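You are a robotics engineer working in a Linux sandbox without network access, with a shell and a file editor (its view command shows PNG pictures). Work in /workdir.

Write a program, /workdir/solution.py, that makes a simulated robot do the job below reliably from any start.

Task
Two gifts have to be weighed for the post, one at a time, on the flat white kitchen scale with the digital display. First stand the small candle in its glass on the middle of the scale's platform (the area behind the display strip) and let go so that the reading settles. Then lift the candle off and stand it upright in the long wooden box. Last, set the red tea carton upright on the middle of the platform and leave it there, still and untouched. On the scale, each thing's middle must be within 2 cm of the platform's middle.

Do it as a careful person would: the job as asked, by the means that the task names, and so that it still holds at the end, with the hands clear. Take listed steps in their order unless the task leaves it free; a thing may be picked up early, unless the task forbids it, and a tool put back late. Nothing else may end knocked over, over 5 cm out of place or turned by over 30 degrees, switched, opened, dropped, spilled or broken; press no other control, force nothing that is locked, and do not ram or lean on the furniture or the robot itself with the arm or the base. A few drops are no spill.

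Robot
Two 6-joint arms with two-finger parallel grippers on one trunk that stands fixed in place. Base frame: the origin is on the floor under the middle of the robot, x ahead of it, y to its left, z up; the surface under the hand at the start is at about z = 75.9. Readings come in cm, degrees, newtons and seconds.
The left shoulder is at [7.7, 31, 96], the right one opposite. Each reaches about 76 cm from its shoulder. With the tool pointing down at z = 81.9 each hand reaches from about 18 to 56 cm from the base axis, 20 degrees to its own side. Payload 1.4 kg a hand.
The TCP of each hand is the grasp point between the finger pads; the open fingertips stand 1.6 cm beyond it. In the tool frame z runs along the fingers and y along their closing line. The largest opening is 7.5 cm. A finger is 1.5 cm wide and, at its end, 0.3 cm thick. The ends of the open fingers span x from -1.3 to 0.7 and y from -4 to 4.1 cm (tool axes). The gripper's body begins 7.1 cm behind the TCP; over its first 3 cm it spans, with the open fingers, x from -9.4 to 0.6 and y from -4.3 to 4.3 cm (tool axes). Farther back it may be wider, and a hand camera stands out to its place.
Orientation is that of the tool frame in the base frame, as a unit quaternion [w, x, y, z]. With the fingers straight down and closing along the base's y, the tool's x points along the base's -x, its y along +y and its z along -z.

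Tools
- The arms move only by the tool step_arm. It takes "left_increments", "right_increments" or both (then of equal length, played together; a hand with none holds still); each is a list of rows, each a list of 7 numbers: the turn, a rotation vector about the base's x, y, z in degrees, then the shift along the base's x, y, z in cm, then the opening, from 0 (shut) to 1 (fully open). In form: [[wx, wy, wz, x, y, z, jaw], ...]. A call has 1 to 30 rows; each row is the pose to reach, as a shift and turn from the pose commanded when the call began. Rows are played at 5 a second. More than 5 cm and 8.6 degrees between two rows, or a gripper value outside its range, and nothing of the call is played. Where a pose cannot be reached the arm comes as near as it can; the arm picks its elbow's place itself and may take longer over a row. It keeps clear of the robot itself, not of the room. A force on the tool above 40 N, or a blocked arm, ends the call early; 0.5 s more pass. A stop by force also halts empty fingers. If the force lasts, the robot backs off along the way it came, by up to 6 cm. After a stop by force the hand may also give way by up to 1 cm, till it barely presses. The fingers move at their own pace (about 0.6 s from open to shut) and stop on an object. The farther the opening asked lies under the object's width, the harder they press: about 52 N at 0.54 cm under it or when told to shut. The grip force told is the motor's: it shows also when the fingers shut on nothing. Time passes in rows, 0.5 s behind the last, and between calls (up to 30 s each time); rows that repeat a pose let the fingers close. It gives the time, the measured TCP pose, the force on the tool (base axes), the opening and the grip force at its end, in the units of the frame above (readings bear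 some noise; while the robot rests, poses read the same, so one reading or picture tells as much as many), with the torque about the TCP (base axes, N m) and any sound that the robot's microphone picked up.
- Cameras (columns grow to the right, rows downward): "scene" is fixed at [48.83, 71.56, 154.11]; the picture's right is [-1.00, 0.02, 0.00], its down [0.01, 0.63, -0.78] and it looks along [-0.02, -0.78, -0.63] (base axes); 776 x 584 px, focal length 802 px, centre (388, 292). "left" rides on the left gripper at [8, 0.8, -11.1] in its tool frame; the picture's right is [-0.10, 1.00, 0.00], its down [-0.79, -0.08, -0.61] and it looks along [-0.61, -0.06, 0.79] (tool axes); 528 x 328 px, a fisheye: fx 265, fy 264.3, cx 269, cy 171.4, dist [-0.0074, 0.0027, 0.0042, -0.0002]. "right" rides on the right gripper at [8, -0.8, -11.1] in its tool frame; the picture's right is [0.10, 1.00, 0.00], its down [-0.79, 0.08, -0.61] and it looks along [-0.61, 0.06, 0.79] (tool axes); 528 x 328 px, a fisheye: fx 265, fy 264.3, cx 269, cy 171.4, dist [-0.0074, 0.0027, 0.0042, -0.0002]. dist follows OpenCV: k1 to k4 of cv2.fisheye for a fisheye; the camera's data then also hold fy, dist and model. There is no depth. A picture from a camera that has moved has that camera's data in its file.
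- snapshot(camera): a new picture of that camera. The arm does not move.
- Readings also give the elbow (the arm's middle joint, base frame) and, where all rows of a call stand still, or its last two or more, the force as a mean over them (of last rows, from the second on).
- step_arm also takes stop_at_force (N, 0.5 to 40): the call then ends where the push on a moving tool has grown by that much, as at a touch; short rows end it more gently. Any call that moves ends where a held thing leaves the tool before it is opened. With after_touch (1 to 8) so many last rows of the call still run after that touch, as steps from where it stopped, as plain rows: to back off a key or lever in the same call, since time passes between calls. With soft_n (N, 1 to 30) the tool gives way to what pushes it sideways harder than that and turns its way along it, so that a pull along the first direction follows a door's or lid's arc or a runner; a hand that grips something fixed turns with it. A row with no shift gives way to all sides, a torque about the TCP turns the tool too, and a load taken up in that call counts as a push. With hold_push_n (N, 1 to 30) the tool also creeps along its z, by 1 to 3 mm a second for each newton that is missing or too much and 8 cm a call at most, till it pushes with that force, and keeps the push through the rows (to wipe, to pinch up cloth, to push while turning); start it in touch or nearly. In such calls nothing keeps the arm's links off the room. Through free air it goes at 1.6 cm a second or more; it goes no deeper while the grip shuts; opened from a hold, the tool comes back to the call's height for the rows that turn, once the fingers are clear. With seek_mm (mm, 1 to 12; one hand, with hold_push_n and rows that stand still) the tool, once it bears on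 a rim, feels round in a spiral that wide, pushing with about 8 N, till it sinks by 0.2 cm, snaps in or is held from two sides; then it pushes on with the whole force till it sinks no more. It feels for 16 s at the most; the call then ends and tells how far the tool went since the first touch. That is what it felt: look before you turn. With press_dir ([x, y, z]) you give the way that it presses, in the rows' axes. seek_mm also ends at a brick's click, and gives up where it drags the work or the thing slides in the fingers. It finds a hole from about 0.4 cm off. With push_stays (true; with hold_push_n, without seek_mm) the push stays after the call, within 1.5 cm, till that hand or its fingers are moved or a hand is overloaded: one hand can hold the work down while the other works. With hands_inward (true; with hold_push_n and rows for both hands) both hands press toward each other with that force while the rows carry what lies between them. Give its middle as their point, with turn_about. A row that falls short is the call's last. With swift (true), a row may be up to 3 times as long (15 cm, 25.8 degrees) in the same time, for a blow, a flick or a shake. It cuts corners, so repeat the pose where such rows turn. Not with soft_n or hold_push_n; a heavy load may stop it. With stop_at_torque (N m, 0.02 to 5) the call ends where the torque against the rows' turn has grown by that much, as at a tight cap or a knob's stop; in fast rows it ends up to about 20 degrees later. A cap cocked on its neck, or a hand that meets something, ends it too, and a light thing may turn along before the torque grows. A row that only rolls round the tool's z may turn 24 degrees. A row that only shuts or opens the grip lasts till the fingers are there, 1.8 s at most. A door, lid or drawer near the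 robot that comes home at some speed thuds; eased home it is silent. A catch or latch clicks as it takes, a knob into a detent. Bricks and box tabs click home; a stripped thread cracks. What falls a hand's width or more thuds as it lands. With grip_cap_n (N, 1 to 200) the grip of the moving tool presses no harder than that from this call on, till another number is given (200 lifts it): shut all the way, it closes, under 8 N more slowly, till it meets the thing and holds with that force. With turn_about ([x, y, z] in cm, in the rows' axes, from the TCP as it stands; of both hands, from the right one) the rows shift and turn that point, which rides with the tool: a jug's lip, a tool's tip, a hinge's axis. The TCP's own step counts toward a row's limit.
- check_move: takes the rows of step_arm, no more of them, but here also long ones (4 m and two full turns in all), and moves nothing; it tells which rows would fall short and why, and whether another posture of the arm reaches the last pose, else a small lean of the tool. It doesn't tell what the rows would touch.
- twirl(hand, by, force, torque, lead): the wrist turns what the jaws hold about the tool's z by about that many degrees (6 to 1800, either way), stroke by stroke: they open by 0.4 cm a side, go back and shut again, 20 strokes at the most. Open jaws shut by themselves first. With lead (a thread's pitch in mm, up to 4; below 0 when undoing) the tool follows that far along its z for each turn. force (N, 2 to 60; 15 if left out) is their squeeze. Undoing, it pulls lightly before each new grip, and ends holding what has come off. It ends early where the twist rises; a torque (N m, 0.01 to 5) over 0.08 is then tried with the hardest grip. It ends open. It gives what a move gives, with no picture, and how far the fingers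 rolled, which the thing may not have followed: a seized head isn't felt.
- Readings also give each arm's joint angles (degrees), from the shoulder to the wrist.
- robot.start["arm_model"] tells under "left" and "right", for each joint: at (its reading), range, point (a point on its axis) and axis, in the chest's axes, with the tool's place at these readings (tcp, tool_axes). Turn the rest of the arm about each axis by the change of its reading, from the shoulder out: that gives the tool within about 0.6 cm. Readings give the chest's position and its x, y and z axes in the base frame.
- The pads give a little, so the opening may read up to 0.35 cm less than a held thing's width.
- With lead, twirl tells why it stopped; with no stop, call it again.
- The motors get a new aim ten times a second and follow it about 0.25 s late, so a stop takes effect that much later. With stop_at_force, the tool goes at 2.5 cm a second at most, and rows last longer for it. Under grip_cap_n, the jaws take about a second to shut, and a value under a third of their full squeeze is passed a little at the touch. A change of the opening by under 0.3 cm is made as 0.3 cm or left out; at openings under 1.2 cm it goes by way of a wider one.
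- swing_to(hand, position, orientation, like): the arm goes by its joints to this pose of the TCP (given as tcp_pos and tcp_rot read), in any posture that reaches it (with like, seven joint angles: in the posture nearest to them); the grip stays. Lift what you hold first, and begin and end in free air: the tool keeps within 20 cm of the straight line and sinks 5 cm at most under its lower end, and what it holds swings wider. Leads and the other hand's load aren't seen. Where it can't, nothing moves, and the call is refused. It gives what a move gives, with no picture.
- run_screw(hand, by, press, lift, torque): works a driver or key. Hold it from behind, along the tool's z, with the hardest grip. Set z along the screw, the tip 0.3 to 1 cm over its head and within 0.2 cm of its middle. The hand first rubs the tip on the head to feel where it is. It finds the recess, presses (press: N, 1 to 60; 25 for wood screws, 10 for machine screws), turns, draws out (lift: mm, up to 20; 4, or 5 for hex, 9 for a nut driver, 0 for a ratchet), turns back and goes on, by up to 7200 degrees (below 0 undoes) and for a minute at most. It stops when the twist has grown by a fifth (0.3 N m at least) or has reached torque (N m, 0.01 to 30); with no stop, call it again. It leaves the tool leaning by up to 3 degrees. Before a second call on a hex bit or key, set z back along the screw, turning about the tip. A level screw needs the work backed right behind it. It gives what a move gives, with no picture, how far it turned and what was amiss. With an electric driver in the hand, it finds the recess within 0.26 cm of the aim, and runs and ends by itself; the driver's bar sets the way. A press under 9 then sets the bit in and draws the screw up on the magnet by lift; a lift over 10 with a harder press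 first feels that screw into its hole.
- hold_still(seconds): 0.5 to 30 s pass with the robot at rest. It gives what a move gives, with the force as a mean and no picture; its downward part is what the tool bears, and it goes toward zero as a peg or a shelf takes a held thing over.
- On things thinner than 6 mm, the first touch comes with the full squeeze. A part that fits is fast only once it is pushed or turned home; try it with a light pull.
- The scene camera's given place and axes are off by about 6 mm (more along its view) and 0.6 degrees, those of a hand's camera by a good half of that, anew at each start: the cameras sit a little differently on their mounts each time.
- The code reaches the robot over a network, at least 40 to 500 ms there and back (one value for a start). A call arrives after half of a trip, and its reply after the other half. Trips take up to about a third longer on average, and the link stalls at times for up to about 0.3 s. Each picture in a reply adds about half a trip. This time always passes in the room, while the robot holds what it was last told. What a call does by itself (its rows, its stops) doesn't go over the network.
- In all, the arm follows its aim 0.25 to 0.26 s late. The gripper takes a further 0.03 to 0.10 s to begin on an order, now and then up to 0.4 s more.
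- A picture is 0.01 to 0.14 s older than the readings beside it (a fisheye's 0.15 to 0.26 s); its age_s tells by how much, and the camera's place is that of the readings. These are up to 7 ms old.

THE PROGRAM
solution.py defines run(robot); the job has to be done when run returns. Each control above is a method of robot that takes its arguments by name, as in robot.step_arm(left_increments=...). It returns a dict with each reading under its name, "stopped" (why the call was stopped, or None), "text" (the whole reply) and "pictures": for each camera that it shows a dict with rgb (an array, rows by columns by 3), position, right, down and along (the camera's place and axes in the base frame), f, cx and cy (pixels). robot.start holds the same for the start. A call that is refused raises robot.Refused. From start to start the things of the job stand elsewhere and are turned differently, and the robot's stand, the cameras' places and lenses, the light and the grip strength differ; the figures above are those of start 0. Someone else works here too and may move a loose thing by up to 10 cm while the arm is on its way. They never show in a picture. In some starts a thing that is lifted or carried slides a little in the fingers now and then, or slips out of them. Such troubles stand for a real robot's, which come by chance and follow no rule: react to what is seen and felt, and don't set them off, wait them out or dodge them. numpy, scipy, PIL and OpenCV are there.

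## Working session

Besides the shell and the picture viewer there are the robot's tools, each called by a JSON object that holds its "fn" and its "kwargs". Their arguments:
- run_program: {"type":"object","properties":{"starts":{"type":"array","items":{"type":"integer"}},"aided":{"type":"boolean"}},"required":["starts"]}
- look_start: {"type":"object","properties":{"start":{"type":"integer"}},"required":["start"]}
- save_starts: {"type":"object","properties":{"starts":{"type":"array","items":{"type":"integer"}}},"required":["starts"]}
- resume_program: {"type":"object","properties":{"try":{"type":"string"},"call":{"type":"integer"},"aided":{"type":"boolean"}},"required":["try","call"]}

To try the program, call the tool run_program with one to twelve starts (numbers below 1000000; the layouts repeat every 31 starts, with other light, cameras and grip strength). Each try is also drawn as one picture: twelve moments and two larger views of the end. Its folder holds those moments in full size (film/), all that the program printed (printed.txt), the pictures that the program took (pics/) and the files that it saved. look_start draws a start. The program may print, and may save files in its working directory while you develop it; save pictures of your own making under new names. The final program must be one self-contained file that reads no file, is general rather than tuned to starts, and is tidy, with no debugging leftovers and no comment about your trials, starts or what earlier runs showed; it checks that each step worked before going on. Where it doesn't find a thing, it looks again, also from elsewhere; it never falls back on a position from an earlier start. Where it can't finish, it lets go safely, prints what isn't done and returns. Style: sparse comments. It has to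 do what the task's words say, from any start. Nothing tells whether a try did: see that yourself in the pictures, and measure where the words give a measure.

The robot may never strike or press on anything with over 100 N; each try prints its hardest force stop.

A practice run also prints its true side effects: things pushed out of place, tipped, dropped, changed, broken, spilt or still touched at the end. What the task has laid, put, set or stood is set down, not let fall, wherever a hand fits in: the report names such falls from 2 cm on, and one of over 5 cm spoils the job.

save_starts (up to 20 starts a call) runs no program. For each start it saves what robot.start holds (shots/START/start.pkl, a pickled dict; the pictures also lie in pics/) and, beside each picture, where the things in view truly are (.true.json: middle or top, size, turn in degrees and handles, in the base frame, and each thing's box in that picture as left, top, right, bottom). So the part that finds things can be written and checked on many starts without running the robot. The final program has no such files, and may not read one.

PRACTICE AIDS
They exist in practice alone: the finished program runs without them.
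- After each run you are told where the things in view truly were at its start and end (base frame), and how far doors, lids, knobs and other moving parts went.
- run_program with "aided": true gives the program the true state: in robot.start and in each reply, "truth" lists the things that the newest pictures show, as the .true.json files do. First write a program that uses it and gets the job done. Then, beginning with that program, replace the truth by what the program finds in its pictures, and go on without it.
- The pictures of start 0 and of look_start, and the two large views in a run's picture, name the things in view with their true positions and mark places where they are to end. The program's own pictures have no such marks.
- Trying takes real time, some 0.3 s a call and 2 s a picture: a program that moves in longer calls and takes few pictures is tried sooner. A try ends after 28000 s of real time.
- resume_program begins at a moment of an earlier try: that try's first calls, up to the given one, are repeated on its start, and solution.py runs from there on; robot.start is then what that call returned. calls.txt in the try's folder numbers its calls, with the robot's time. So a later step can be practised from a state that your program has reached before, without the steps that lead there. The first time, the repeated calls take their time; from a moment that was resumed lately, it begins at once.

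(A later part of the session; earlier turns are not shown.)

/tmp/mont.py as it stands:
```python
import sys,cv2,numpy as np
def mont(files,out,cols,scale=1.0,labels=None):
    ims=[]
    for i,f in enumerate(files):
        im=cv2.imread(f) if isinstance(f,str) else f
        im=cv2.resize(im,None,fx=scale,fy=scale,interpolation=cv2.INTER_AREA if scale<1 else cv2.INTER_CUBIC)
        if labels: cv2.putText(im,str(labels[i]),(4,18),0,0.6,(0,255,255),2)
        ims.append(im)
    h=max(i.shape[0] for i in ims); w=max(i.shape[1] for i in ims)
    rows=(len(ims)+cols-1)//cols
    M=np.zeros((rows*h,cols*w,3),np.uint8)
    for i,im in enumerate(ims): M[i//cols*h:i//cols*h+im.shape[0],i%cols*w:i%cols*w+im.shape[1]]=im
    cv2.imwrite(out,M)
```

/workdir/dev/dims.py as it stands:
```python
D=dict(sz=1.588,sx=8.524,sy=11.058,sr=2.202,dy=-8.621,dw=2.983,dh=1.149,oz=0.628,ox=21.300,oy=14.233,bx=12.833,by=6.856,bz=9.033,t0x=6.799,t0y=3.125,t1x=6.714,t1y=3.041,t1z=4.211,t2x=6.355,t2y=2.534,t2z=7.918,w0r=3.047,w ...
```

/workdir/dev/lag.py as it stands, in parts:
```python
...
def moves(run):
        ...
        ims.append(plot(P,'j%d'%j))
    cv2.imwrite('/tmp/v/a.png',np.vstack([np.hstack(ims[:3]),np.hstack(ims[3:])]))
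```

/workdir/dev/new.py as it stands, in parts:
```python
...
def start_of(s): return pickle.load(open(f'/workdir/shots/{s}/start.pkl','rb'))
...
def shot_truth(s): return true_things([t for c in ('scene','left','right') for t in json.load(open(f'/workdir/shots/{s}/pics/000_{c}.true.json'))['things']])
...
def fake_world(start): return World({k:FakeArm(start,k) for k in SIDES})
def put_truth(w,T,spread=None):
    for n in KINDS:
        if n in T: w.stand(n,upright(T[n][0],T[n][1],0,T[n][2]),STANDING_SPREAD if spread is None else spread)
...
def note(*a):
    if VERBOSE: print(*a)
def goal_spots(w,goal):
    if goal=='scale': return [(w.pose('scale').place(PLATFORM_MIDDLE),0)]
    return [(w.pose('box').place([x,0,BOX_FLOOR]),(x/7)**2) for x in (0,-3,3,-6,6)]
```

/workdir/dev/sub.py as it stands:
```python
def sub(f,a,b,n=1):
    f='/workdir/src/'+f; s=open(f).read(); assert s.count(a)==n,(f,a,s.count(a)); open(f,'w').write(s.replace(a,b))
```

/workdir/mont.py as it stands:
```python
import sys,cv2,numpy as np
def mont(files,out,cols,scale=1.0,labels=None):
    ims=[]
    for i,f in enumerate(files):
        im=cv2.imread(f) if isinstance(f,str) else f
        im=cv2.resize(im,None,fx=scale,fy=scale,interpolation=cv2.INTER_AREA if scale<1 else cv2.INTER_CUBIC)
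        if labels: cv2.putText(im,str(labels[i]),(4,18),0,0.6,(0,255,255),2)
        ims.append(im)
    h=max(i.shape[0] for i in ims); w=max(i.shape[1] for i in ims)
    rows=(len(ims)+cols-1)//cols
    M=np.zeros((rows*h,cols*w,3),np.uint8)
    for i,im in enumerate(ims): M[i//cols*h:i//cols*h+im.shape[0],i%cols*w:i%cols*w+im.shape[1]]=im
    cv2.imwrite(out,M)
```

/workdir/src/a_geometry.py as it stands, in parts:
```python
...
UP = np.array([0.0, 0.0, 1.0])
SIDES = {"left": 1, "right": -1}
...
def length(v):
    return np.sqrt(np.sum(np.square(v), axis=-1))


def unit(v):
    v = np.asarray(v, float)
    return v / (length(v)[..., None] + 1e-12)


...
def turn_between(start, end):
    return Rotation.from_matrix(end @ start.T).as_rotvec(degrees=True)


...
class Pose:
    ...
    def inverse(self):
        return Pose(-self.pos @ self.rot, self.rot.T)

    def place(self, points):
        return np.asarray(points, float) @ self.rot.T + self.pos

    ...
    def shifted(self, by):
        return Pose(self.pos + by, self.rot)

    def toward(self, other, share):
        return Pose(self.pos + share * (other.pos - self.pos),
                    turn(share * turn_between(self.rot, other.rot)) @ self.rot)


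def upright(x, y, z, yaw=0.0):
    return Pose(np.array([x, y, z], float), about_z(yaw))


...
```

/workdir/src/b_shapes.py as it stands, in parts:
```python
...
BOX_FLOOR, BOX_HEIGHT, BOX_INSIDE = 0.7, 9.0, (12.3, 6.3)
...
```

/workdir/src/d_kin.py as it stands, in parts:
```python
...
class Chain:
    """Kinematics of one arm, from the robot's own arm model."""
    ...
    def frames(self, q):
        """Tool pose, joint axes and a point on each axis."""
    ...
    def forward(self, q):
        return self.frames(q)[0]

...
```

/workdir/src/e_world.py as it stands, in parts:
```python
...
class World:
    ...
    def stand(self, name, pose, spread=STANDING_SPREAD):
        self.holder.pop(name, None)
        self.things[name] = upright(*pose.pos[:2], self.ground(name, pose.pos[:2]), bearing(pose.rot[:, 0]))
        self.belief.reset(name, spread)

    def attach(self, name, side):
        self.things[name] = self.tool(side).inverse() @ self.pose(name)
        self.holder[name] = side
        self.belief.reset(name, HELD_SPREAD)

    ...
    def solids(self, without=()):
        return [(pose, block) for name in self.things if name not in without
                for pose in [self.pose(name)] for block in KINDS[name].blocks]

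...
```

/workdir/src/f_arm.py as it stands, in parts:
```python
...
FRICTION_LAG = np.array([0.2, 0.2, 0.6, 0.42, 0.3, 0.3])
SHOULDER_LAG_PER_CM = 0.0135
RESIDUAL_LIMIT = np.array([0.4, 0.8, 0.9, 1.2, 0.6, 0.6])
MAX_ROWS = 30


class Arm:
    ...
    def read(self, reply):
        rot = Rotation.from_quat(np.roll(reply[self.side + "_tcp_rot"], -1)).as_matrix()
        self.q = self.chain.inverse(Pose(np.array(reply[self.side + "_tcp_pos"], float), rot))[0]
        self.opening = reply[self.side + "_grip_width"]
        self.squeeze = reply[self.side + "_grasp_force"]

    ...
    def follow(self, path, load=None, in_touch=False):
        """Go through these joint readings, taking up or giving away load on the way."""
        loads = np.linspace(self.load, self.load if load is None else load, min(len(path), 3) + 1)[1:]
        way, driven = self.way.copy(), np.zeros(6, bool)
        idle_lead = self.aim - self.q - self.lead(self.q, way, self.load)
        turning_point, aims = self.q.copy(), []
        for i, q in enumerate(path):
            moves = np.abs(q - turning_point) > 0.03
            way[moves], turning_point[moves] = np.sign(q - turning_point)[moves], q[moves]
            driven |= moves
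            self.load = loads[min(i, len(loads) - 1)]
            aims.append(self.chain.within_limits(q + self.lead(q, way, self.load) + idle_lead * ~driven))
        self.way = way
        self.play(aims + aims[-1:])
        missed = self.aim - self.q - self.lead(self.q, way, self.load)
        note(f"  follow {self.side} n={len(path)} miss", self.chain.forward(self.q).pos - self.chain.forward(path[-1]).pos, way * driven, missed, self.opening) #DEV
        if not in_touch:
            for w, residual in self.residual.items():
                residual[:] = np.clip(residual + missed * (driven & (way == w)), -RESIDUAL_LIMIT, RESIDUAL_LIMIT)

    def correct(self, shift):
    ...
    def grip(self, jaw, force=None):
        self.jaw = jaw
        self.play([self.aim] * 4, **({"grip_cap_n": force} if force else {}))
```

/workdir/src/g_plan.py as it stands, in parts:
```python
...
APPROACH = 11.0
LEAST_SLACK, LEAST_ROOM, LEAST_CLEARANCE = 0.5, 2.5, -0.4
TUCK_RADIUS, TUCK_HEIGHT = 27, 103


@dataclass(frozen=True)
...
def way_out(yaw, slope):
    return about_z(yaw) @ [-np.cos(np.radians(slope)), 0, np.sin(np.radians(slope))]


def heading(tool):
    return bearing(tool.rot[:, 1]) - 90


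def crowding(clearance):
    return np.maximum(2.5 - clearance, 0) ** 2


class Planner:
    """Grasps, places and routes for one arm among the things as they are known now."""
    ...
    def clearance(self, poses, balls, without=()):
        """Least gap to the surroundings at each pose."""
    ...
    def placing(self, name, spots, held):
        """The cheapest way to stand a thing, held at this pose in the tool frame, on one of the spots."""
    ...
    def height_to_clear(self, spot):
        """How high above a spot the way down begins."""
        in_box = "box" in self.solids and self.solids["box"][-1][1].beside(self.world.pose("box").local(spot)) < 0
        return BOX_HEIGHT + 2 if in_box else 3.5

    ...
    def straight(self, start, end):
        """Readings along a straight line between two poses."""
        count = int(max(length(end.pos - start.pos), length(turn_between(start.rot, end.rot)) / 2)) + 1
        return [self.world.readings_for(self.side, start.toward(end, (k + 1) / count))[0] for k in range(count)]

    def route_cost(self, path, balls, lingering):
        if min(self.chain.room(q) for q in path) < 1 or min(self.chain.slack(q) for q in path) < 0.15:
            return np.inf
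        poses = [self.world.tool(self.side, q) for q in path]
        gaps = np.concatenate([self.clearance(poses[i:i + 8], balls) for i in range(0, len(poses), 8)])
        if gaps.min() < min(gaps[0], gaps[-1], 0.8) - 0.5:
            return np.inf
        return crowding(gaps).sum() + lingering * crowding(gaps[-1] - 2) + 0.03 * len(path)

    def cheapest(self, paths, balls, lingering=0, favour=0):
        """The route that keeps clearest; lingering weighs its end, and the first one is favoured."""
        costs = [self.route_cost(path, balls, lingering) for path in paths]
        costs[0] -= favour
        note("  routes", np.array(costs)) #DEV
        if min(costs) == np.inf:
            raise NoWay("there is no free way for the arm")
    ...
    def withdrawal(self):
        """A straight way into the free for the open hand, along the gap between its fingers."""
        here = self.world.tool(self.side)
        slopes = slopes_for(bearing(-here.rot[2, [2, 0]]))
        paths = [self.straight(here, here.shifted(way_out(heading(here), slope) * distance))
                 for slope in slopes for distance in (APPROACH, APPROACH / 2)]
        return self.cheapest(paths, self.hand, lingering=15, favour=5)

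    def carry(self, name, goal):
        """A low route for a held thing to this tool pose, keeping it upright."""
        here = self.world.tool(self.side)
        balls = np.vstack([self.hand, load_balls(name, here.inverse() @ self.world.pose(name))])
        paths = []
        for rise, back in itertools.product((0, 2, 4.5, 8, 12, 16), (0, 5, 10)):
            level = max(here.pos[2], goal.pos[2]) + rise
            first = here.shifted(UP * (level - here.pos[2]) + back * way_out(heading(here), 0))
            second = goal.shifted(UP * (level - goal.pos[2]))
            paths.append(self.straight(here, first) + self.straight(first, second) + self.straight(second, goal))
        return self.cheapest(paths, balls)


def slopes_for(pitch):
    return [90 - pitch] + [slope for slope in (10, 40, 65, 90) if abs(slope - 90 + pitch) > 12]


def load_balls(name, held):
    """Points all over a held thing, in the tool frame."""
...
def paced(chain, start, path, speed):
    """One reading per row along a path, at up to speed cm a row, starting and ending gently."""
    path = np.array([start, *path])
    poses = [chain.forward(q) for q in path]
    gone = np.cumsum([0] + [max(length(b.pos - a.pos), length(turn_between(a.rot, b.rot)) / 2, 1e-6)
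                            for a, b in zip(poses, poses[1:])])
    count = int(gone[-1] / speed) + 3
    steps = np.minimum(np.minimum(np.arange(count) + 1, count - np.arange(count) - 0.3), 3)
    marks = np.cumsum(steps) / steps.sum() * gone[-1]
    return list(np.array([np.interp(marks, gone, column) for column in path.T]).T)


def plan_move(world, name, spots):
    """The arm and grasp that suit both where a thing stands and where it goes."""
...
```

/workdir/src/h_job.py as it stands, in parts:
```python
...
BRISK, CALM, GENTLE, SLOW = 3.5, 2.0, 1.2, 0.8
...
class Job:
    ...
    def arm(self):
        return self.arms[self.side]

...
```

```bash
cd /workdir && cat dev/new.py | head -120; cat /tmp/p1.py
```

```text
import os; os.environ["OMP_NUM_THREADS"]=os.environ["OPENBLAS_NUM_THREADS"]="1"
import sys,pickle,json,glob,os,time; sys.path.insert(0,'/workdir')
from mont import mont
exec(open('/workdir/dev/dims.py').read())
for _f in sorted(glob.glob('/workdir/src/*.py')): exec(compile(open(_f).read(),_f,'exec'))
np.set_printoptions(precision=2,suppress=True,linewidth=170)
def start_of(s): return pickle.load(open(f'/workdir/shots/{s}/start.pkl','rb'))
def log_of(run): return pickle.load(open(f'/workdir/runs/{run}/log.pkl','rb'))
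NAMES={'jar candle':'candle','tea box':'carton','peg box':'box','kitchen scale':'scale','oval tray':'tray','table pepper shaker':'shaker','table salt shaker':'second shaker','battery table lamp':'lamp','napkin holder':'napkins'}
def true_things(truth,complete=True):
    W={}
    for t in truth:
        if t['name'] in NAMES and 'centre' in t: W[NAMES[t['name']]]=np.array([*t['centre'][:2],t['yaw']])
    for t in truth:
        if t['name']=='peg box' and 'top' in t: W.setdefault('box',np.array([*t['top'][:2],t['yaw']]))
        if t['name']=='kitchen scale pan': W.setdefault('scale',np.array([*(np.array(t['top'])-about_z(t['yaw'])@[0,1.8,0])[:2],t['yaw']]))
    if complete:
        c=W['candle']; R=about_z(c[2]+135)[:2,:2]
        for n,p in {'tray':(79.2,10.6,-85),'shaker':(78.3,-3.7,-135),'second shaker':(83.1,-.3,-135),'lamp':(86.3,9.2,-135),'napkins':(73.5,19.1,-95)}.items():
            W.setdefault(n,np.r_[c[:2]+R@(np.array(p[:2])-[73.3,7.6]),p[2]+c[2]+135])
    return W
def shot_truth(s): return true_things([t for c in ('scene','left','right') for t in json.load(open(f'/workdir/shots/{s}/pics/000_{c}.true.json'))['things']])
class FakeArm:
    def __init__(s,start,side): s.side=side; s.chain=Chain(start,side); s.update(start)
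    def update(s,r):
        k=s.side
        if k+'_tcp_pos' in r:
            s.q=s.chain.inverse(Pose(np.array(r[k+'_tcp_pos']),Rotation.from_quat(np.roll(r[k+'_tcp_rot'],-1)).as_matrix()))[0]; s.opening=r[k+'_grip_width']
def fake_world(start): return World({k:FakeArm(start,k) for k in SIDES})
def put_truth(w,T,spread=None):
    for n in KINDS:
        if n in T: w.stand(n,upright(T[n][0],T[n][1],0,T[n][2]),STANDING_SPREAD if spread is None else spread)
def draw(w,view,names=None,S=1.5,x=None,mask=True):
    x=w.belief.mean if x is None else x
    im=view.rgb[...,::-1].copy()
    if mask:
        c,_=cv2.findContours(view.free,cv2.RETR_LIST,cv2.CHAIN_APPROX_NONE); cv2.drawContours(im,c,-1,(255,0,255),1)
    im=cv2.resize(im,None,fx=S,fy=S,interpolation=cv2.INTER_CUBIC)
    for t in w.traces(view,names or list(w.things),x):
        for u in (w.projected(view,t,x)[0]+.5)*S-.5: cv2.circle(im,tuple(np.clip(np.round(u*8),-999,99999).astype(int).tolist()),10,(255,0,0),-1,cv2.LINE_AA,3)
    return im
def views_of(run):
    L=log_of(run); w=fake_world(L[0][1])
    for tag,r in L:
        for a in w.arms.values(): a.update(r)
        for cam,p in r.get('pictures',{}).items():
            if tag!='start': yield w,w.view(cam,p),r
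def fmt(rep): return ' '.join(f'{n[:6]}:{m:.2f}/{s:.1f}' for n,(m,s) in rep.items())
def rebuild():
    exec(compile(open('/workdir/src/b_shapes.py').read(),'b','exec'),globals())
def dim_tables(keys):
    out={}
    for k in keys:
        D[k]+=.001; rebuild(); out[k]=(dict(D),SCALE_FACE.copy(),TRAY_EDGE.copy()); D[k]-=.001
    rebuild(); return out
def dim_normal(w,v,names,keys,tabs,reach=2.5,info=0,pull=0):
    global D,SCALE_FACE,TRAY_EDGE
    x,cov=w.belief.mean,w.belief.cov; H=np.zeros((len(keys),)*2); g=np.zeros(len(keys)); C=np.zeros((len(keys),len(x))); base=(D,SCALE_FACE,TRAY_EDGE)
    for t in w.traces(v,names,x):
        pose=w.outlined(v,t.name,x); cam=v.posed(w.camera(v,x))
        f=lambda: finger_outline(v.opening) if t.name=='fingers' else KINDS[t.name].outline(pose.local(cam.pose.pos))
        R0=f(); idx=np.array([np.abs(R0[:,:6]-r[:6]).sum(1).argmin() for r in t.rows])
        uv,n,sl=w.projected(v,t,x); sl=np.einsum('ni,nij->nj',n,sl); J=np.zeros((len(uv),len(keys)))
        for i,k in enumerate(keys):
            D,SCALE_FACE,TRAY_EDGE=tabs[k]; R=f()
            if R.shape==R0.shape: J[:,i]=((cam.project(pose.place(R[idx,:3]))-uv)*n).sum(1)/.001
        D,SCALE_FACE,TRAY_EDGE=base; J[np.abs(J)>300]=0
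        o=np.linspace(-reach,reach,33); c=v.contrast(uv+o[:,None,None]*n,n,t.rows[:,9:],1); b=c.argmax(0)
        wt=sureness(c.max(0))**2*(np.abs(b-16)<16)/1.5/(1+(3*o[b]/reach)**2)
        H+=J.T@(J*wt[:,None]); g+=J.T@(wt*o[b]); C+=J.T@(sl*wt[:,None]); info=info+sl.T@(sl*wt[:,None]); pull=pull+sl.T@(wt*o[b])
    m,P=w.prior; post=np.linalg.solve(np.eye(len(x))+P@info,P); dx=m+post@(pull+info@(x-m))-x
    return H-C@post@C.T,g-C@dx
_ff=World.fine_fit
def _fine(s,*a): s.prior=(s.belief.mean.copy(),s.belief.cov.copy()); return _ff(s,*a)
World.fine_fit=_fine
def save_dims(): open('/workdir/dev/dims.py','w').write('D=dict('+','.join(f'{k}={v:.3f}' for k,v in D.items())+')\n')
cv2.setNumThreads(1)
def plot(P,title='',size=(500,380)):
    """P: list of (x,y,bgr,marker)"""
    im=np.full((size[1],size[0],3),255,np.uint8); X=np.array([p[:2] for p in P],float); lo=np.minimum(X.min(0),0)-.05; hi=np.maximum(X.max(0),0)+.05
    f=lambda x,y:(int(40+(x-lo[0])/(hi[0]-lo[0])*(size[0]-50)),int(size[1]-20-(y-lo[1])/(hi[1]-lo[1])*(size[1]-30)))
    for a in (0,1):
        st=10**np.floor(np.log10((hi-lo)[a]/1.5)); st*=.5 if (hi-lo)[a]/st<4 else 1
        for t in np.arange(np.ceil(lo[a]/st),hi[a]/st)*st:
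            p,q=((t,lo[1]),(t,hi[1])) if a==0 else ((lo[0],t),(hi[0],t)); cv2.line(im,f(*p),f(*q),(0,0,0) if abs(t)<1e-9 else (215,215,215)); u=f(*p); cv2.putText(im,'%.3g'%t,(u[0]-(35 if a else 8),u[1]+(3 if a else 14)),0,.38,(0,0,0))
    for x,y,c,m in P: cv2.drawMarker(im,f(x,y),c,m,7)
    cv2.putText(im,title,(60,20),0,.6,(0,0,0)); return im

VERBOSE=True
def note(*a):
    if VERBOSE: print(*a)
def goal_spots(w,goal):
    if goal=='scale': return [(w.pose('scale').place(PLATFORM_MIDDLE),0)]
    return [(w.pose('box').place([x,0,BOX_FLOOR]),(x/7)**2) for x in (0,-3,3,-6,6)]
exec(open('/workdir/dev/new.py').read())
VERBOSE=False
st=start_of(0); c=Chain(st,'left'); print(c.low,c.high,np.degrees(c.forearm_bend),c.sign,Chain(st,'right').sign)
for s in map(int,sys.argv[1:]):
    st=start_of(s); w=fake_world(st); T=shot_truth(s); put_truth(w,T)
    if 'box' not in T: continue
    for name,goal in (('candle','scale'),('candle','box'),('carton','scale')):
        t=time.time(); sp=goal_spots(w,goal); g=plan_move(w,name,sp)
        if g is None: print(s,name,goal,'NONE'); w.stand(name,upright(*sp[0][0])); continue
        P=Planner(w,g.side); stop=g.stop(name,w.pose(name)); held=stop.pose.inverse()@w.pose(name); pl=P.placing(name,sp,held,g.pitch)
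        f=lambda p:'gap %.1f slack %.1f room %.0f'%(P.clearance([p],P.hand,[name])[0],P.chain.inverse(p)[1],P.chain.room(P.chain.inverse(p)[0]))
        print(s,name,goal,g.side,'yaw %.0f pitch %d h %.1f slope %d'%(g.yaw,g.pitch,g.height,g.slope),f(stop.pose),'| yaw %.0f'%(bearing(pl.pose.rot[:,1])-90),pl.away,f(pl.pose),'%.1fs'%(time.time()-t))
        w.stand(name,pl.pose@held)
```

```bash
cd /workdir && cat > /tmp/c1.py <<'E'
exec(open('/workdir/dev/new.py').read())
M=pickle.load(open('/tmp/moves.pkl','rb'))
ch={k:Chain(start_of(0),k) for k in SIDES}
rows=[]
for m in M:
    a=m['aims']; 
    if m['stop'] or np.abs(a-a[0]).max()<1e-3: m['skip']=True; continue
    way=np.zeros(6)
    for j in range(6):
        d=np.diff(a[:,j]); tp=a[0,j]
        for v in a[1:,j]:
            if abs(v-tp)>.03: way[j]=np.sign(v-tp); tp=v
    m['way']=way; m['d']=m['q']-m['q0']; m['lag']=a[-1]-m['q']; m['skip']=False
    tool,ax,pt=ch[m['side']].frames(m['q']); m['J']=np.radians(np.cross(ax,tool.pos-pt)).T; m['rot']=tool.rot
    m['size']=length(tool.pos-ch[m['side']].forward(m['q0']).pos)
    m['touch']=m['w']<7.3 and (tool.pos-ch[m['side']].forward(m['q0']).pos)[2]<0.1 and m['size']<1.6
def sim(gain,tiny,F=FRICTION_LAG,S=SHOULDER_LAG_PER_CM,sym=0,soft=np.zeros(6),show=False):
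    res={}; E=[]; EJ=[]
    for m in M:
        if m['skip'] or m['w']<7.3: continue
        r=res.setdefault((m['run'],m['side']),{-1:np.zeros(6),1:np.zeros(6)})
        way=m['way']; lag=(F+S*m['reach']*(np.arange(6)==1))
        pred=way*lag+sum((way==w)*r[w] for w in (-1,1))
        pred=pred*(1-soft*np.exp(-np.abs(m['d'])/1.0))
        e=(m['lag']-pred)*(way!=0)
        if m['size']<7 and m['tcp'][2]<92: E.append(np.r_[(m['J']@e)@m['rot'],m['size']]); EJ.append(e)
        g=gain*np.where(np.abs(m['d'])<tiny,0,1)
        for w in (-1,1):
            r[w][:]=np.clip(r[w]+g*e*(way==w)+sym*g*e*(way==-w),-RESIDUAL_LIMIT,RESIDUAL_LIMIT)
    E=np.array(E); EJ=np.array(EJ); big=E[:,3]>1.5
    return np.r_[np.sqrt((E[big,:3]**2).mean(0)),np.percentile(np.abs(E[big,1]),95),np.sqrt((E[~big,:3]**2).mean(0)),np.sqrt((EJ[big]**2).mean(0))],big.sum(),(~big).sum()
if __name__=='__main__':
  for gain,tiny,sym in [(1,0,0),(.5,0,0),(.3,0,0),(0,0,0),(1,.3,0),(.5,.3,0),(.3,.3,0),(.5,1,0),(.5,.3,1),(.5,.3,-1),(.3,.3,-1),(.5,.3,.5)]:
    print(gain,tiny,sym,*sim(gain,tiny,sym=sym))
E
python3 /tmp/c1.py
```

```text
1 0 0 [0.25 0.13 0.15 0.26 0.68 0.27 0.56 0.12 0.32 0.57 0.48 0.23 0.21] 268 167
0.5 0 0 [0.21 0.11 0.13 0.19 0.67 0.26 0.55 0.1  0.28 0.52 0.43 0.2  0.17] 268 167
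0.3 0 0 [0.21 0.1  0.13 0.18 0.69 0.28 0.56 0.1  0.27 0.51 0.42 0.2  0.16] 268 167
0 0 0 [0.17 0.1  0.11 0.22 0.93 0.4  0.76 0.09 0.27 0.53 0.45 0.2  0.16] 268 167
1 0.3 0 [0.26 0.14 0.15 0.3  0.73 0.33 0.62 0.12 0.32 0.59 0.48 0.26 0.23] 268 167
0.5 0.3 0 [0.22 0.11 0.13 0.2  0.73 0.33 0.61 0.1  0.28 0.53 0.43 0.21 0.18] 268 167
0.3 0.3 0 [0.21 0.1  0.13 0.19 0.76 0.35 0.63 0.1  0.27 0.51 0.42 0.2  0.16] 268 167
0.5 1 0 [0.21 0.11 0.13 0.21 0.85 0.4  0.68 0.1  0.29 0.52 0.43 0.2  0.17] 268 167
0.5 0.3 1 [0.23 0.12 0.12 0.23 0.68 0.28 0.54 0.1  0.27 0.54 0.43 0.22 0.18] 268 167
0.5 0.3 -1 [0.24 0.1  0.12 0.19 0.93 0.43 0.75 0.1  0.27 0.54 0.45 0.21 0.18] 268 167
0.3 0.3 -1 [0.2  0.09 0.11 0.2  0.94 0.43 0.76 0.1  0.26 0.52 0.43 0.2  0.17] 268 167
0.5 0.3 0.5 [0.21 0.1  0.13 0.2  0.66 0.3  0.55 0.1  0.28 0.53 0.43 0.21 0.17] 268 167
```

```bash
cd /workdir && cat > /tmp/c2.py <<'E'
__name__='x'
exec(open('/tmp/c1.py').read())
n=0
for m in M:
    if m['skip'] or m['w']<7.3 or m['size']>1.5 or m['tcp'][2]>92: continue
    n+=1
    if n%5==0: print(m['run'],m['i'],'%.2f'%m['size'],len(m['aims']),'daim',m['aims'][-1]-m['aims'][0],'d',m['d'],'lag',m['lag'])
E
python3 /tmp/c2.py; grep -h "follow" runs/009_start16/dev.txt | head -40 | cut -c1-200
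```

```text
007_start0 70 0.40 3 daim [-0.55  0.14 -0.31  0.    0.    0.  ] d [-0.26  0.07  0.02 -0.54  0.3   0.16] lag [ 0.01  0.76 -0.08 -0.53  0.36  0.09]
007_start0 79 0.98 3 daim [ 0.33 -0.53  1.03 -0.03  0.   -0.  ] d [ 0.15 -0.25  1.97 -0.68 -0.06  0.04] lag [ 0.17 -0.89  0.26 -0.46  0.25  0.14]
007_start1 46 0.53 3 daim [ 0.34 -0.01  1.36  0.    0.   -0.  ] d [ 0.24 -0.03  0.92 -0.61  0.2   0.07] lag [-0.01  0.8  -0.2   0.36  0.05  0.27]
007_start2 79 0.35 3 daim [-0.01 -1.94  1.33 -0.01  0.    0.  ] d [ 0.06 -0.21  0.74 -0.04  0.15 -0.17] lag [ 0.17 -0.99  0.36  0.02  0.24  0.26]
008_start10 67 0.36 3 daim [-0.15  0.08  1.07  0.    0.   -0.  ] d [ 0.03  0.39 -0.02  0.11  0.17  0.03] lag [-0.3   0.48  0.38 -0.29 -0.11 -0.15]
008_start11 72 0.34 3 daim [ 0.08 -1.9   1.17  0.   -0.    0.  ] d [ 0.09 -0.18  0.66 -0.07  0.06  0.39] lag [ 0.2  -0.61 -0.51  0.58  0.32  0.07]
008_start12 25 0.22 3 daim [-0.13  0.06 -0.09 -0.   -0.   -0.  ] d [-0.17  0.12 -0.05 -0.18  0.03 -0.08] lag [-0.14  0.72 -0.16  0.07 -0.01 -0.35]
008_start13 19 0.64 3 daim [-0.53 -1.82 -0.   -0.    0.   -0.  ] d [-0.28  0.01 -1.07  0.82  0.02 -0.07] lag [-0.2  -0.93 -0.   -0.22 -0.21 -0.14]
008_start13 48 1.31 3 daim [ 0.14  0.2   1.7   0.    0.   -0.  ] d [ 0.19  0.23  1.56 -0.05 -0.04  0.23] lag [ 0.18  0.92 -0.52  0.21 -0.03 -0.  ]
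008_start14 19 0.57 3 daim [ 0.09 -0.25 -0.93  0.   -0.    0.  ] d [ 0.03 -0.42 -0.14  0.01 -0.01  0.06] lag [-0.11 -0.72 -1.21  0.38  0.05 -0.02]
008_start15 64 0.28 3 daim [ 0.02 -1.96  1.26 -0.   -0.   -0.  ] d [-0.05 -0.16  0.56  0.02 -0.09  0.02] lag [ 0.35 -1.27  0.7  -0.38  0.48  0.41]
008_start15 73 0.20 3 daim [ 0.02  0.01 -0.49  0.   -0.    0.  ] d [ 0.01 -0.59  0.95 -0.84 -0.03 -0.02] lag [ 0.14 -1.29  0.96 -1.01  0.29  0.36]
008_start3 42 1.50 3 daim [ 0.01 -1.69 -2.88 -0.   -0.    0.  ] d [-0.   -0.25 -1.77 -0.35 -0.12  0.07] lag [ 0.18 -0.76 -1.15  0.4  -0.07  0.14]
008_start3 100 0.31 3 daim [-0.29  0.32 -0.4   0.01  0.    0.  ] d [-0.1   0.52 -0.68  0.01  0.31  0.01] lag [-0.05  0.68 -0.33 -0.32  0.12  0.2 ]
008_start5 68 0.34 3 daim [-0.48  0.5  -0.38  0.    0.   -0.  ] d [-0.19  0.58 -0.58 -0.05  0.15  0.14] lag [-0.14  0.67 -0.4  -0.36  0.13  0.01]
008_start6 46 0.55 3 daim [-0.44 -0.1   0.86 -0.    0.   -0.  ] d [-0.17 -0.48  1.41 -0.34  0.02 -0.06] lag [ 0.08 -0.88  0.28 -0.38  0.34 -0.1 ]
008_start6 73 0.90 3 daim [ 0.08 -0.37  0.88  0.    0.   -0.  ] d [ 0.19 -0.44  2.05 -0.67  0.3   0.03] lag [ 0.26 -0.86 -0.01  0.13  0.09  0.14]
008_start7 24 0.35 3 daim [-0.44 -2.29  0.04  0.01 -0.    0.  ] d [-0.14 -0.32  0.87 -0.1   0.04  0.36] lag [-0.2  -0.95 -0.6   0.33  0.14 -0.37]
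008_start8 18 0.35 3 daim [-0.18 -1.81  0.85  0.   -0.    0.  ] d [-0.21 -0.16  0.65 -0.33 -0.05 -0.01] lag [-0.33 -0.96  0.22  0.2  -0.21  0.17]
008_start8 67 0.74 3 daim [ 0.13 -1.64  1.53 -0.   -0.   -0.  ] d [ 0.24 -0.11  1.06 -0.14  0.28  0.29] lag [ 0.22 -0.97  0.2  -0.2   0.31  0.21]
008_start9 20 1.03 3 daim [-0.04 -2.11  1.96  0.   -0.   -0.  ] d [-0.14 -0.19  1.4   0.09 -0.17 -0.17] lag [-0.04 -1.32  0.47  0.14 -0.   -0.17]
009_start16 18 0.42 3 daim [ 0.72 -0.01 -0.04 -0.   -0.   -0.  ] d [ 0.26  0.09 -0.48  0.2  -0.17  0.06] lag [ 0.22  0.77 -0.41 -0.16  0.37 -0.24]
009_start16 27 0.21 5 daim [-0.2  -0.37  0.35 -0.27 -0.21 -0.53] d [-0.2  -0.5   0.6  -0.33 -0.7  -0.27] lag [-0.15 -1.01  0.19 -0.15 -0.   -0.01]
009_start18 22 0.28 3 daim [ 0.08 -1.93 -1.22  0.   -0.    0.  ] d [ 0.02 -0.01 -0.48  0.33 -0.   -0.13] lag [-0.05 -0.95  0.06 -0.83  0.17 -0.09]
009_start19 37 0.42 3 daim [ 0.45  1.94  0.01  0.   -0.    0.  ] d [ 0.27  0.09  0.32 -0.13 -0.   -0.06] lag [ 0.01  0.92  0.06  0.39  0.16 -0.25]
009_start19 66 0.36 3 daim [ 0.07 -2.52  1.45 -0.    0.   -0.  ] d [ 0.02 -0.31  0.62  0.37  0.2   0.15] lag [-0.17 -1.48  0.7  -0.32  0.17 -0.09]
009_start19 126 0.28 3 daim [-0.07  0.45 -0.35  0.    0.   -0.  ] d [-0.09  0.32 -0.07 -0.   -0.08 -0.  ] lag [-0.11  0.76 -0.57  0.03 -0.09  0.01]
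009_start19 134 0.01 3 daim [ 0.   -0.05  0.13 -0.    0.   -0.  ] d [-0.    0.03 -0.09  0.05 -0.   -0.  ] lag [ 0.66  2.87  1.96  0.25  0.9  -0.16]
009_start19 141 0.48 7 daim [ 0.46  1.27 -3.55 -0.11  0.58  1.06] d [ 0.23  1.44 -2.9   1.19  0.24  0.71] lag [ 0.99  2.86  1.35 -0.39  1.34  0.17]
009_start19 147 0.06 3 daim [-0.18  0.12  0.93  0.    0.   -0.  ] d [-0.   -0.37  0.95 -0.84  0.1   0.13] lag [ 0.7   3.01  1.93  0.21  1.23 -0.19]
009_start19 162 0.30 3 daim [ 0.1  -2.23  1.01 -0.   -0.    0.  ] d [ 0.21 -0.19  0.26  0.3  -0.07 -0.34] lag [ 0.23 -1.35  0.38 -0.11  0.34  0.06]
009_start21 68 0.16 3 daim [-0.22  0.27 -0.03  0.    0.   -0.  ] d [-0.15  0.23 -0.1  -0.18 -0.08  0.25] lag [-0.37  0.85 -0.44 -0.37 -0.45 -0.04]
009_start7 28 1.35 6 daim [ 0.21  1.66 -4.23  0.13  0.42  0.19] d [ 0.11  2.2  -5.7   1.97  0.28  0.07] lag [-0.    0.08  0.95 -1.05  0.24  0.05]
[1 t4]   follow left n=15 miss [ 0.03  0.03 -0.16] [-1. -1.  1. -1. -1. -1.] [ 0.04  0.06 -0.43  0.48  0.08 -0.04] 7.49
[2 t7]   follow right n=11 miss [ 0.07  0.28 -0.14] [-1. -1.  1. -1. -1.  1.] [-0.33  0.19 -0.44 -0.02  0.22 -0.01] 7.49
[4 t11]   follow left n=15 miss [ 0.04  0.06 -0.01] [ 1.  1. -1.  1.  1. -1.] [ 0.06 -0.44  0.42 -0.46  0.    0.6 ] 7.49
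[6 t13]   follow left n=7 miss [-0.25  0.02  0.14] [ 1. -1.  1. -1.  0.  1.] [-0.23  0.31  0.22 -0.66 -0.09 -0.41] 7.49
[8 t17]   follow left n=15 miss [ 0.08  0.04 -0.09] [-1.  1. -1.  1. -1. -1.] [ 0.15  0.08 -0.31  0.47  0.17 -0.83] 7.49
[9 t21]   follow right n=15 miss [ 0.   -0.13  0.06] [ 1.  1. -1.  1.  1.  0.] [ 0.1  -0.05  0.19 -0.32 -0.26 -0.02] 7.49
[11 t24]   follow right n=7 miss [0.02 0.08 0.2 ] [ 1. -1.  1. -1. -1.  0.] [ 0.09 -0.08  0.44 -0.21  0.31 -0.08] 7.49
[13 t28]   follow right n=15 miss [ 0.03 -0.1  -0.16] [-1.  1. -1.  1.  1. -1.] [ 0.02 -0.12 -0.28  0.44 -0.08 -0.02] 7.49
[14 t63]   follow right n=23 miss [0.05 0.58 0.25] [ 1.  1. -1. -1.  1.  1.] [-0.3  -0.1   0.62 -0.25  0.77  0.07] 7.49
[17 t67]   follow right n=9 miss [ 0.08 -0.47 -0.04] [-1.  1. -1. -1.  1. -1.] [ 0.29  0.17 -0.71  0.9  -0.5   0.12] 7.49
[18 t68]   follow right n=1 miss [ 0.14 -0.1   0.15] [ 1.  0. -1. -0.  0. -0.] [ 0.17 -0.11  0.45 -0.2   0.17 -0.06] 7.49
[20 t71]   follow right n=6 miss [-0.23 -0.26 -0.23] [-1.  1. -1. -1. -1. -1.] [ 0.02  0.14 -0.47 -0.26 -0.56  0.11] 7.49
[21 t72]   follow right n=1 miss [-0.01  0.13 -0.12] [ 1.  1. -1. -0. -0. -0.] [-0.07 -0.18  0.12 -0.02  0.16  0.  ] 7.49
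[22 t73]   follow right n=1 miss [-0.11 -0.13 -0.28] [-1. -1.  1. -0. -0. -0.] [ 0.11 -0.15 -0.07 -0.25  0.19 -0.11] 7.49
[23 t74]   follow right n=1 miss [0.14 0.16 0.12] [ 1. -1. -1. -0. -0. -0.] [-0.08 -0.   -0.11  0.45  0.32  0.05] 7.49
[25 t76]   follow right n=3 miss [-0.04  0.   -0.24] [-1. -1.  1. -1. -1.  1.] [-0.02 -0.24  0.03 -0.   -0.11 -0.13] 7.49
[27 t78]   follow right n=3 miss [-0.08  0.11 -0.04] [-1. -1.  1. -1. -1. -1.] [ 0.01  0.12 -0.25  0.06  0.49  0.06] 7.49
[28 t79]   follow right n=1 miss [ 0.1  -0.    0.04] [-1.  1. -1. -0. -0. -0.] [ 0.11 -0.06  0.05  0.25  0.34  0.09] 7.49
[30 t82]   follow right n=6 miss [0.15 0.16 0.3 ] [-1.  1. -1. -1.  1. -1.] [-0.04 -0.09  0.72 -0.38  0.21 -0.09] 7.49
[33 t86]   follow right n=6 miss [-0.02  0.07 -0.3 ] [ 1. -1.  1.  1.  1.  1.] [-0.06 -0.41  0.27 -0.13 -0.01 -0.11] 6.88
[35 t91]   follow right n=17 miss [-0.27 -0.28 -0.53] [ 1.  1.  1. -1.  1.  1.] [ 0.09 -0.16 -0.28 -0.76  0.14  0.09] 6.88
[38 t94]   follow right n=5 miss [0.23 0.03 0.51] [ 1.  1.  1. -1. -1.  1.] [0.13 0.36 0.1  0.33 0.09 0.1 ] 6.88
[39 t95]   follow right n=1 miss [-0.11 -0.05 -0.42] [ 1.  1.  1. -0. -0.  0.] [-0.02 -0.16 -0.84  1.09 -0.03 -0.03] 6.88
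[40 t96]   follow right n=1 miss [-0.07 -0.05 -0.22] [ 0. -1. -1. -0. -0.  0.] [ 0.01 -0.19  0.04  0.83 -0.09 -0.34] 6.88
[41 t98]   follow right n=4 miss [-0.03 -0.03  0.22] [ 0.  1. -1. -1. -0. -1.] [ 0.06  0.49 -0.62  0.48  0.07  0.11] 6.88
[42 t100]   follow right n=4 miss [0.14 0.03 0.83] [ 1.  1. -1. -1.  1.  1.] [-0.08  0.78 -0.04  0.03 -0.61 -0.15] 6.88
[44 t105]   follow right n=12 miss [0.21 0.03 0.84] [ 1. -1.  1.  1.  1.  1.] [ 0.15  0.76  0.36 -0.27  0.03  0.07] 7.49
[48 t122]   follow right n=24 miss [ 0.1  -0.21 -0.01] [-1. -1.  1.  1. -1. -1.] [-0.09 -0.12  0.01  0.52 -0.35 -0.24] 7.49
[49 t127]   follow left n=21 miss [0.   0.09 0.24] [ 1.  1.  1. -1. -1.  1.] [ 0.2   0.39 -0.04 -0.21  0.32  0.09] 7.49
[52 t131]   follow left n=9 miss [-0.04  0.02 -0.12] [ 1.  1. -1. -1.  1.  1.] [-0.   -0.1   0.01 -0.1   0.05  0.34] 7.49
[54 t134]   follow left n=6 miss [-0.19  0.07 -0.17] [ 1.  1. -1.  1.  1.  1.] [-0.02  0.08 -0.33 -0.09  0.04  0.09] 7.49
[56 t136]   follow left n=6 miss [-0.05 -0.06 -0.17] [ 0.  1. -1.  1.  1.  1.] [-0.11 -0.19  0.01  0.06 -0.18 -0.15] 7.49
[59 t141]   follow left n=5 miss [ 0.    0.06 -0.48] [ 0. -1.  1.  1.  0.  0.] [ 0.02 -0.72  0.7  -0.88  0.04 -0.12] 6.73
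[61 t146]   follow left n=20 miss [0.2  0.14 0.05] [-1.  1. -1.  1. -1. -1.] [-0.06  0.46 -1.05  1.38 -0.81 -0.09] 6.73
[64 t152]   follow left n=15 miss [-0.35  0.01 -0.76] [-1.  1.  1. -1. -1. -1.] [ 0.02 -0.22 -0.9   0.24  0.13  0.47] 6.73
[65 t152]   follow left n=1 miss [ 0.37 -0.02  0.42] [-0. -1. -1. -0. -0. -0.] [ 0.01 -0.24  0.97  0.15  0.1   0.01] 6.73
[66 t154]   follow left n=1 miss [ 0.22 -0.01  0.54] [-0. -1.  1. -0. -0. -0.] [0.03 0.26 0.33 0.29 0.28 0.11] 6.73
[67 t154]   follow left n=1 miss [-0.07 -0.07 -0.3 ] [-0.  1.  1. -0. -0. -0.] [-0.04 -0.36  0.25  0.01  0.2   0.03] 6.73
[68 t156]   follow left n=4 miss [ 0.02 -0.03  0.42] [-0.  1.  1. -1.  1.  1.] [ 0.03  0.38  0.02 -0.15  0.33 -0.31] 6.73
[70 t161]   follow left n=12 miss [-0.1   0.07 -0.33] [-0.  1. -1.  1.  1.  0.] [ 0.09 -0.44  0.44 -0.64  0.   -0.35] 7.49
```

```bash
cd /workdir && cp -r src /tmp/src_c3 && cat > /tmp/e1.py <<'E'
exec(open('/workdir/dev/sub.py').read())
sub('f_arm.py','MAX_ROWS = 30\n','LEARNING_RATE = 0.4\nMAX_ROWS = 30\n')
sub('f_arm.py','''                residual[:] = np.clip(residual + missed * (driven & (way == w)), -RESIDUAL_LIMIT, RESIDUAL_LIMIT)
''','''                residual += LEARNING_RATE * missed * (driven & (way == w))
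                np.clip(residual, -RESIDUAL_LIMIT, RESIDUAL_LIMIT, out=residual)
''')
sub('g_plan.py','TUCK_RADIUS, TUCK_HEIGHT = 27, 103\n','TUCK_RADIUS, TUCK_HEIGHT = 27, 103\nHEIGHT_COST, RAMP = 0.15, 2.5\n')
sub('g_plan.py','''    def route_cost(self, path, balls, lingering):
''','''    def route_cost(self, path, balls):
''')
sub('g_plan.py','''        return crowding(gaps).sum() + lingering * crowding(gaps[-1] - 2) + 0.03 * len(path)

    def cheapest(self, paths, balls, lingering=0, favour=0):
        """The route that keeps clearest; lingering weighs its end, and the first one is favoured."""
        costs = [self.route_cost(path, balls, lingering) for path in paths]
        costs[0] -= favour
        note("  routes", np.array(costs)) #DEV
''','''        return crowding(gaps).sum() + 0.03 * len(path)

    def cheapest(self, paths, balls, surcharges=0):
        """The route that keeps clearest."""
        costs = np.array([self.route_cost(path, balls) for path in paths]) + surcharges
        note("  routes", costs) #DEV
''')
sub('g_plan.py','''        paths = [self.straight(here, here.shifted(way_out(heading(here), slope) * distance))
                 for slope in slopes for distance in (APPROACH, APPROACH / 2)]
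        return self.cheapest(paths, self.hand, lingering=15, favour=5)
''','''        ends = [here.shifted(way_out(heading(here), slope) * distance)
                for slope in slopes for distance in (APPROACH, APPROACH / 2)]
        surcharges = 15 * crowding(self.clearance(ends, self.hand) - 2) + 5 * (np.arange(len(ends)) > 0)
        return self.cheapest([self.straight(here, end) for end in ends], self.hand, surcharges)

    def skim(self, corners, balls):
        """Poses along a level track, each lifted just enough to keep clear, with ramps between."""
        track = corners[:1] + [a.toward(b, (k + 1) / count) for a, b in zip(corners, corners[1:])
                               for count in [int(span(a, b) / 1.5) + 1] for k in range(count)]
        lifts = np.arange(0, 19, 1.0)
        costs = [crowding(self.clearance([pose.shifted(UP * h) for h in lifts], balls)) for pose in track]
        needed = lifts[np.argmin(costs + HEIGHT_COST * lifts, 1)]
        gone = np.cumsum([0] + [span(a, b) for a, b in zip(track, track[1:])])
        heights = (needed - RAMP * np.abs(gone[:, None] - gone)).max(1)
        return [pose.shifted(UP * h) for pose, h in zip(track, heights)]
''')
s=open('/workdir/src/g_plan.py').read()
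a=s.index('        paths = []\n        for rise, back'); b=s.index('\n\ndef slopes_for')
s=s[:a]+'''        level = min(here.pos[2], goal.pos[2])
        last = goal.shifted(UP * (level - goal.pos[2]))
        first = here.shifted(UP * (level - here.pos[2]))
        paths, surcharges = [], []
        for back, aside in itertools.product((0, 5, 10), (0, -8, 8)):
            second = first.shifted(back * way_out(heading(here), 0))
            middle = second.toward(last, 0.5).shifted(aside * unit(np.cross(UP, last.pos - second.pos)))
            poses = [here, *self.skim([first, second, middle, last], balls), goal]
            paths.append([q for a, b in zip(poses, poses[1:]) for q in self.straight(a, b)])
            surcharges.append(HEIGHT_COST * sum(pose.pos[2] - level for pose in poses))
        return self.cheapest(paths, balls, surcharges)
'''+s[b:]
open('/workdir/src/g_plan.py','w').write(s)
sub('g_plan.py','''        count = int(max(length(end.pos - start.pos), length(turn_between(start.rot, end.rot)) / 2)) + 1
''','''        count = int(span(start, end)) + 1
''')
sub('g_plan.py','''    gone = np.cumsum([0] + [max(length(b.pos - a.pos), length(turn_between(a.rot, b.rot)) / 2, 1e-6)
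                            for a, b in zip(poses, poses[1:])])
''','''    gone = np.cumsum([0] + [span(a, b) + 1e-6 for a, b in zip(poses, poses[1:])])
''')
sub('g_plan.py','''def crowding(''','''def span(start, end):
    """Length of the way between two poses, two degrees counting as a cm."""
    return max(length(end.pos - start.pos), length(turn_between(start.rot, end.rot)) / 2)


def crowding(''')
sub('g_plan.py','return BOX_HEIGHT + 2 if in_box else 3.5','return BOX_HEIGHT + 1.5 if in_box else 3.0')
E
python3 /tmp/e1.py && cat > /tmp/p2.py <<'E'
exec(open('/workdir/dev/new.py').read())
VERBOSE=False
ims=[]
for s in map(int,sys.argv[1:]):
    st=start_of(s); w=fake_world(st); T=shot_truth(s); put_truth(w,T)
    if 'box' not in T: print(s,'no box'); continue
    im=np.full((420,400,3),255,np.uint8); f=lambda p:(int(200-p[1]*3.5),int(400-(p[0]-5)*4))
    for pose,b in w.solids():
        cv2.polylines(im,[np.array([f(pose.place([b.x+x*b.half_x,b.y+y*b.half_y,0])) for x,y in((1,1),(1,-1),(-1,-1),(-1,1))])],True,(150,150,150))
    for k,(name,goal) in enumerate((('candle','scale'),('candle','box'),('carton','scale'))):
        sp=goal_spots(w,goal); g=plan_move(w,name,sp)
        if g is None: print(s,name,goal,'NONE'); w.stand(name,upright(*sp[0][0])); continue
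        stop=g.stop(name,w.pose(name)); arm=w.arms[g.side]; arm.q=arm.chain.inverse(stop.pose)[0]; w.attach(name,g.side)
        arm.q=arm.chain.inverse(stop.pose.shifted(1.5*UP+stop.away))[0]
        P=Planner(w,g.side); held=w.grip(name); pl=P.placing(name,sp,held); spot=pl.pose.place(held.pos); t=time.time()
        try: path=P.carry(name,pl.pose.shifted(UP*P.height_to_clear(spot)))
        except NoWay: print(s,name,goal,'NOWAY'); w.stand(name,pl.pose@held); continue
        t=time.time()-t; path=paced(arm.chain,arm.q,path,CALM); poses=[w.tool(g.side,q) for q in path]; feet=np.array([p.place(held.pos) for p in poses])
        gaps=P.clearance(poses,np.vstack([P.hand,load_balls(name,held)]))
        print(s,name,goal,g.side,g.pitch,'%.1fs gap %.1f'%(t,gaps.min()),'h',' '.join('%.0f'%h for h in feet[:,2]-76))
        for p in feet: cv2.circle(im,f(p),int(1+(p[2]-76)/3),[(255,0,0),(0,150,0),(0,0,255)][k])
        w.stand(name,pl.pose@held)
    cv2.putText(im,str(s),(5,20),0,.7,0); ims.append(im)
while len(ims)%4: ims.append(ims[0]*0)
cv2.imwrite('/tmp/v/a.png',np.vstack([np.hstack(ims[i:i+4]) for i in range(0,len(ims),4)]))
E
python3 /tmp/p2.py 0 1 2 3 4 5 17 28
```

```text
0 candle scale left 65 1.3s gap 1.1 h 4 5 7 9 11 13 11 9 8 6 4 4 4 4 4 4 4 4 4 4 4 4 4 4 5
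0 candle box right 20 1.2s gap 2.1 h 4 4 4 4 4 4 4 4 4 4 4 5 7 9 10 11 11 11 11 11 11 9 8 10 11 11
0 carton scale right 40 0.9s gap 2.3 h 2 2 2 3 4 4 4 4 4 4 4 4 5
1 candle scale right 50 1.0s gap 2.1 h 3 3 3 3 3 4 4 4 4 4 4 4 4 4 5
1 candle box left 45 1.6s gap 1.4 h 4 4 4 4 4 4 4 4 4 4 4 4 4 5 7 9 11 12 12 12 12 12 12 10 8 6 6 8 10 11 11
1 carton scale left 30 0.8s gap 2.4 h 2 2 2 3 4 4 4 4 4 4 4 4 5
2 candle scale left 65 2.0s gap 1.1 h 4 5 7 9 11 13 11 9 7 6 4 3 4 4 4 4 4 4 4 4 4 4 4 4 4 4 4 4 4 4 4 4 5
2 candle box left 35 1.0s gap 1.8 h 4 4 4 4 4 4 4 4 6 8 9 11 11 11 11 11 11 9 8 10 11 11
2 carton scale right 40 0.8s gap 2.3 h 2 2 2 3 4 4 4 4 4 4 4 4 5
3 candle scale left 60 1.7s gap 2.0 h 3 4 4 4 4 4 4 4 5 5 5 5 5 5 5 5 5 5 5 5 5
3 candle box right 20 1.2s gap 2.0 h 4 4 4 4 4 4 4 4 4 4 6 8 10 11 11 11 11 11 11 9 8 10 11 11
3 carton scale right 30 1.0s gap 2.4 h 2 2 2 3 4 4 4 4 4 4 4 4 5
4 candle scale left 70 1.3s gap 0.7 h 3 5 7 8 10 12 11 9 7 6 4 4 5 5 5 5 5 5 5 5 5 5 5 5 5
4 candle box right 30 1.1s gap 1.9 h 4 4 4 4 4 4 4 6 8 10 11 11 11 11 11 11 10 8 6 4 4 4 6 8 10 11 11
4 carton scale right 50 0.8s gap 2.1 h 2 2 2 3 4 4 4 4 4 4 4 4 5
5 candle scale right 50 1.0s gap 2.1 h 3 3 3 3 3 4 4 4 4 4 4 4 4 4 5
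5 candle box left 50 1.0s gap 2.0 h 4 4 4 4 4 4 4 4 4 5 7 9 11 12 12 12 12 12 11 9 8 10 11 11
5 carton scale left 30 0.9s gap 2.4 h 2 2 2 3 4 4 4 4 4 4 4 4 5
17 candle scale right 50 0.9s gap 2.1 h 3 3 3 3 3 4 4 4 4 4 4 4 4 4 5
17 candle box left 55 1.1s gap 1.9 h 5 5 5 5 5 5 5 5 5 6 8 10 11 12 12 12 12 11 10 8 6 4 4 6 8 10 11 11
17 carton scale left 30 0.9s gap 2.4 h 2 2 2 3 4 4 4 4 4 4 4 4 5
28 candle scale left 60 1.2s gap 2.1 h 3 4 4 4 4 4 5 5 5 5 5 5 5 5 5 5 5
28 candle box left 35 1.3s gap 1.9 h 4 4 4 4 4 4 4 4 4 6 8 10 11 11 11 11 11 11 11 9 7 5 4 4 6 8 10 11 11
28 carton scale right 30 0.8s gap 2.4 h 2 2 2 3 4 4 4 4 4 4 4 4 5
```

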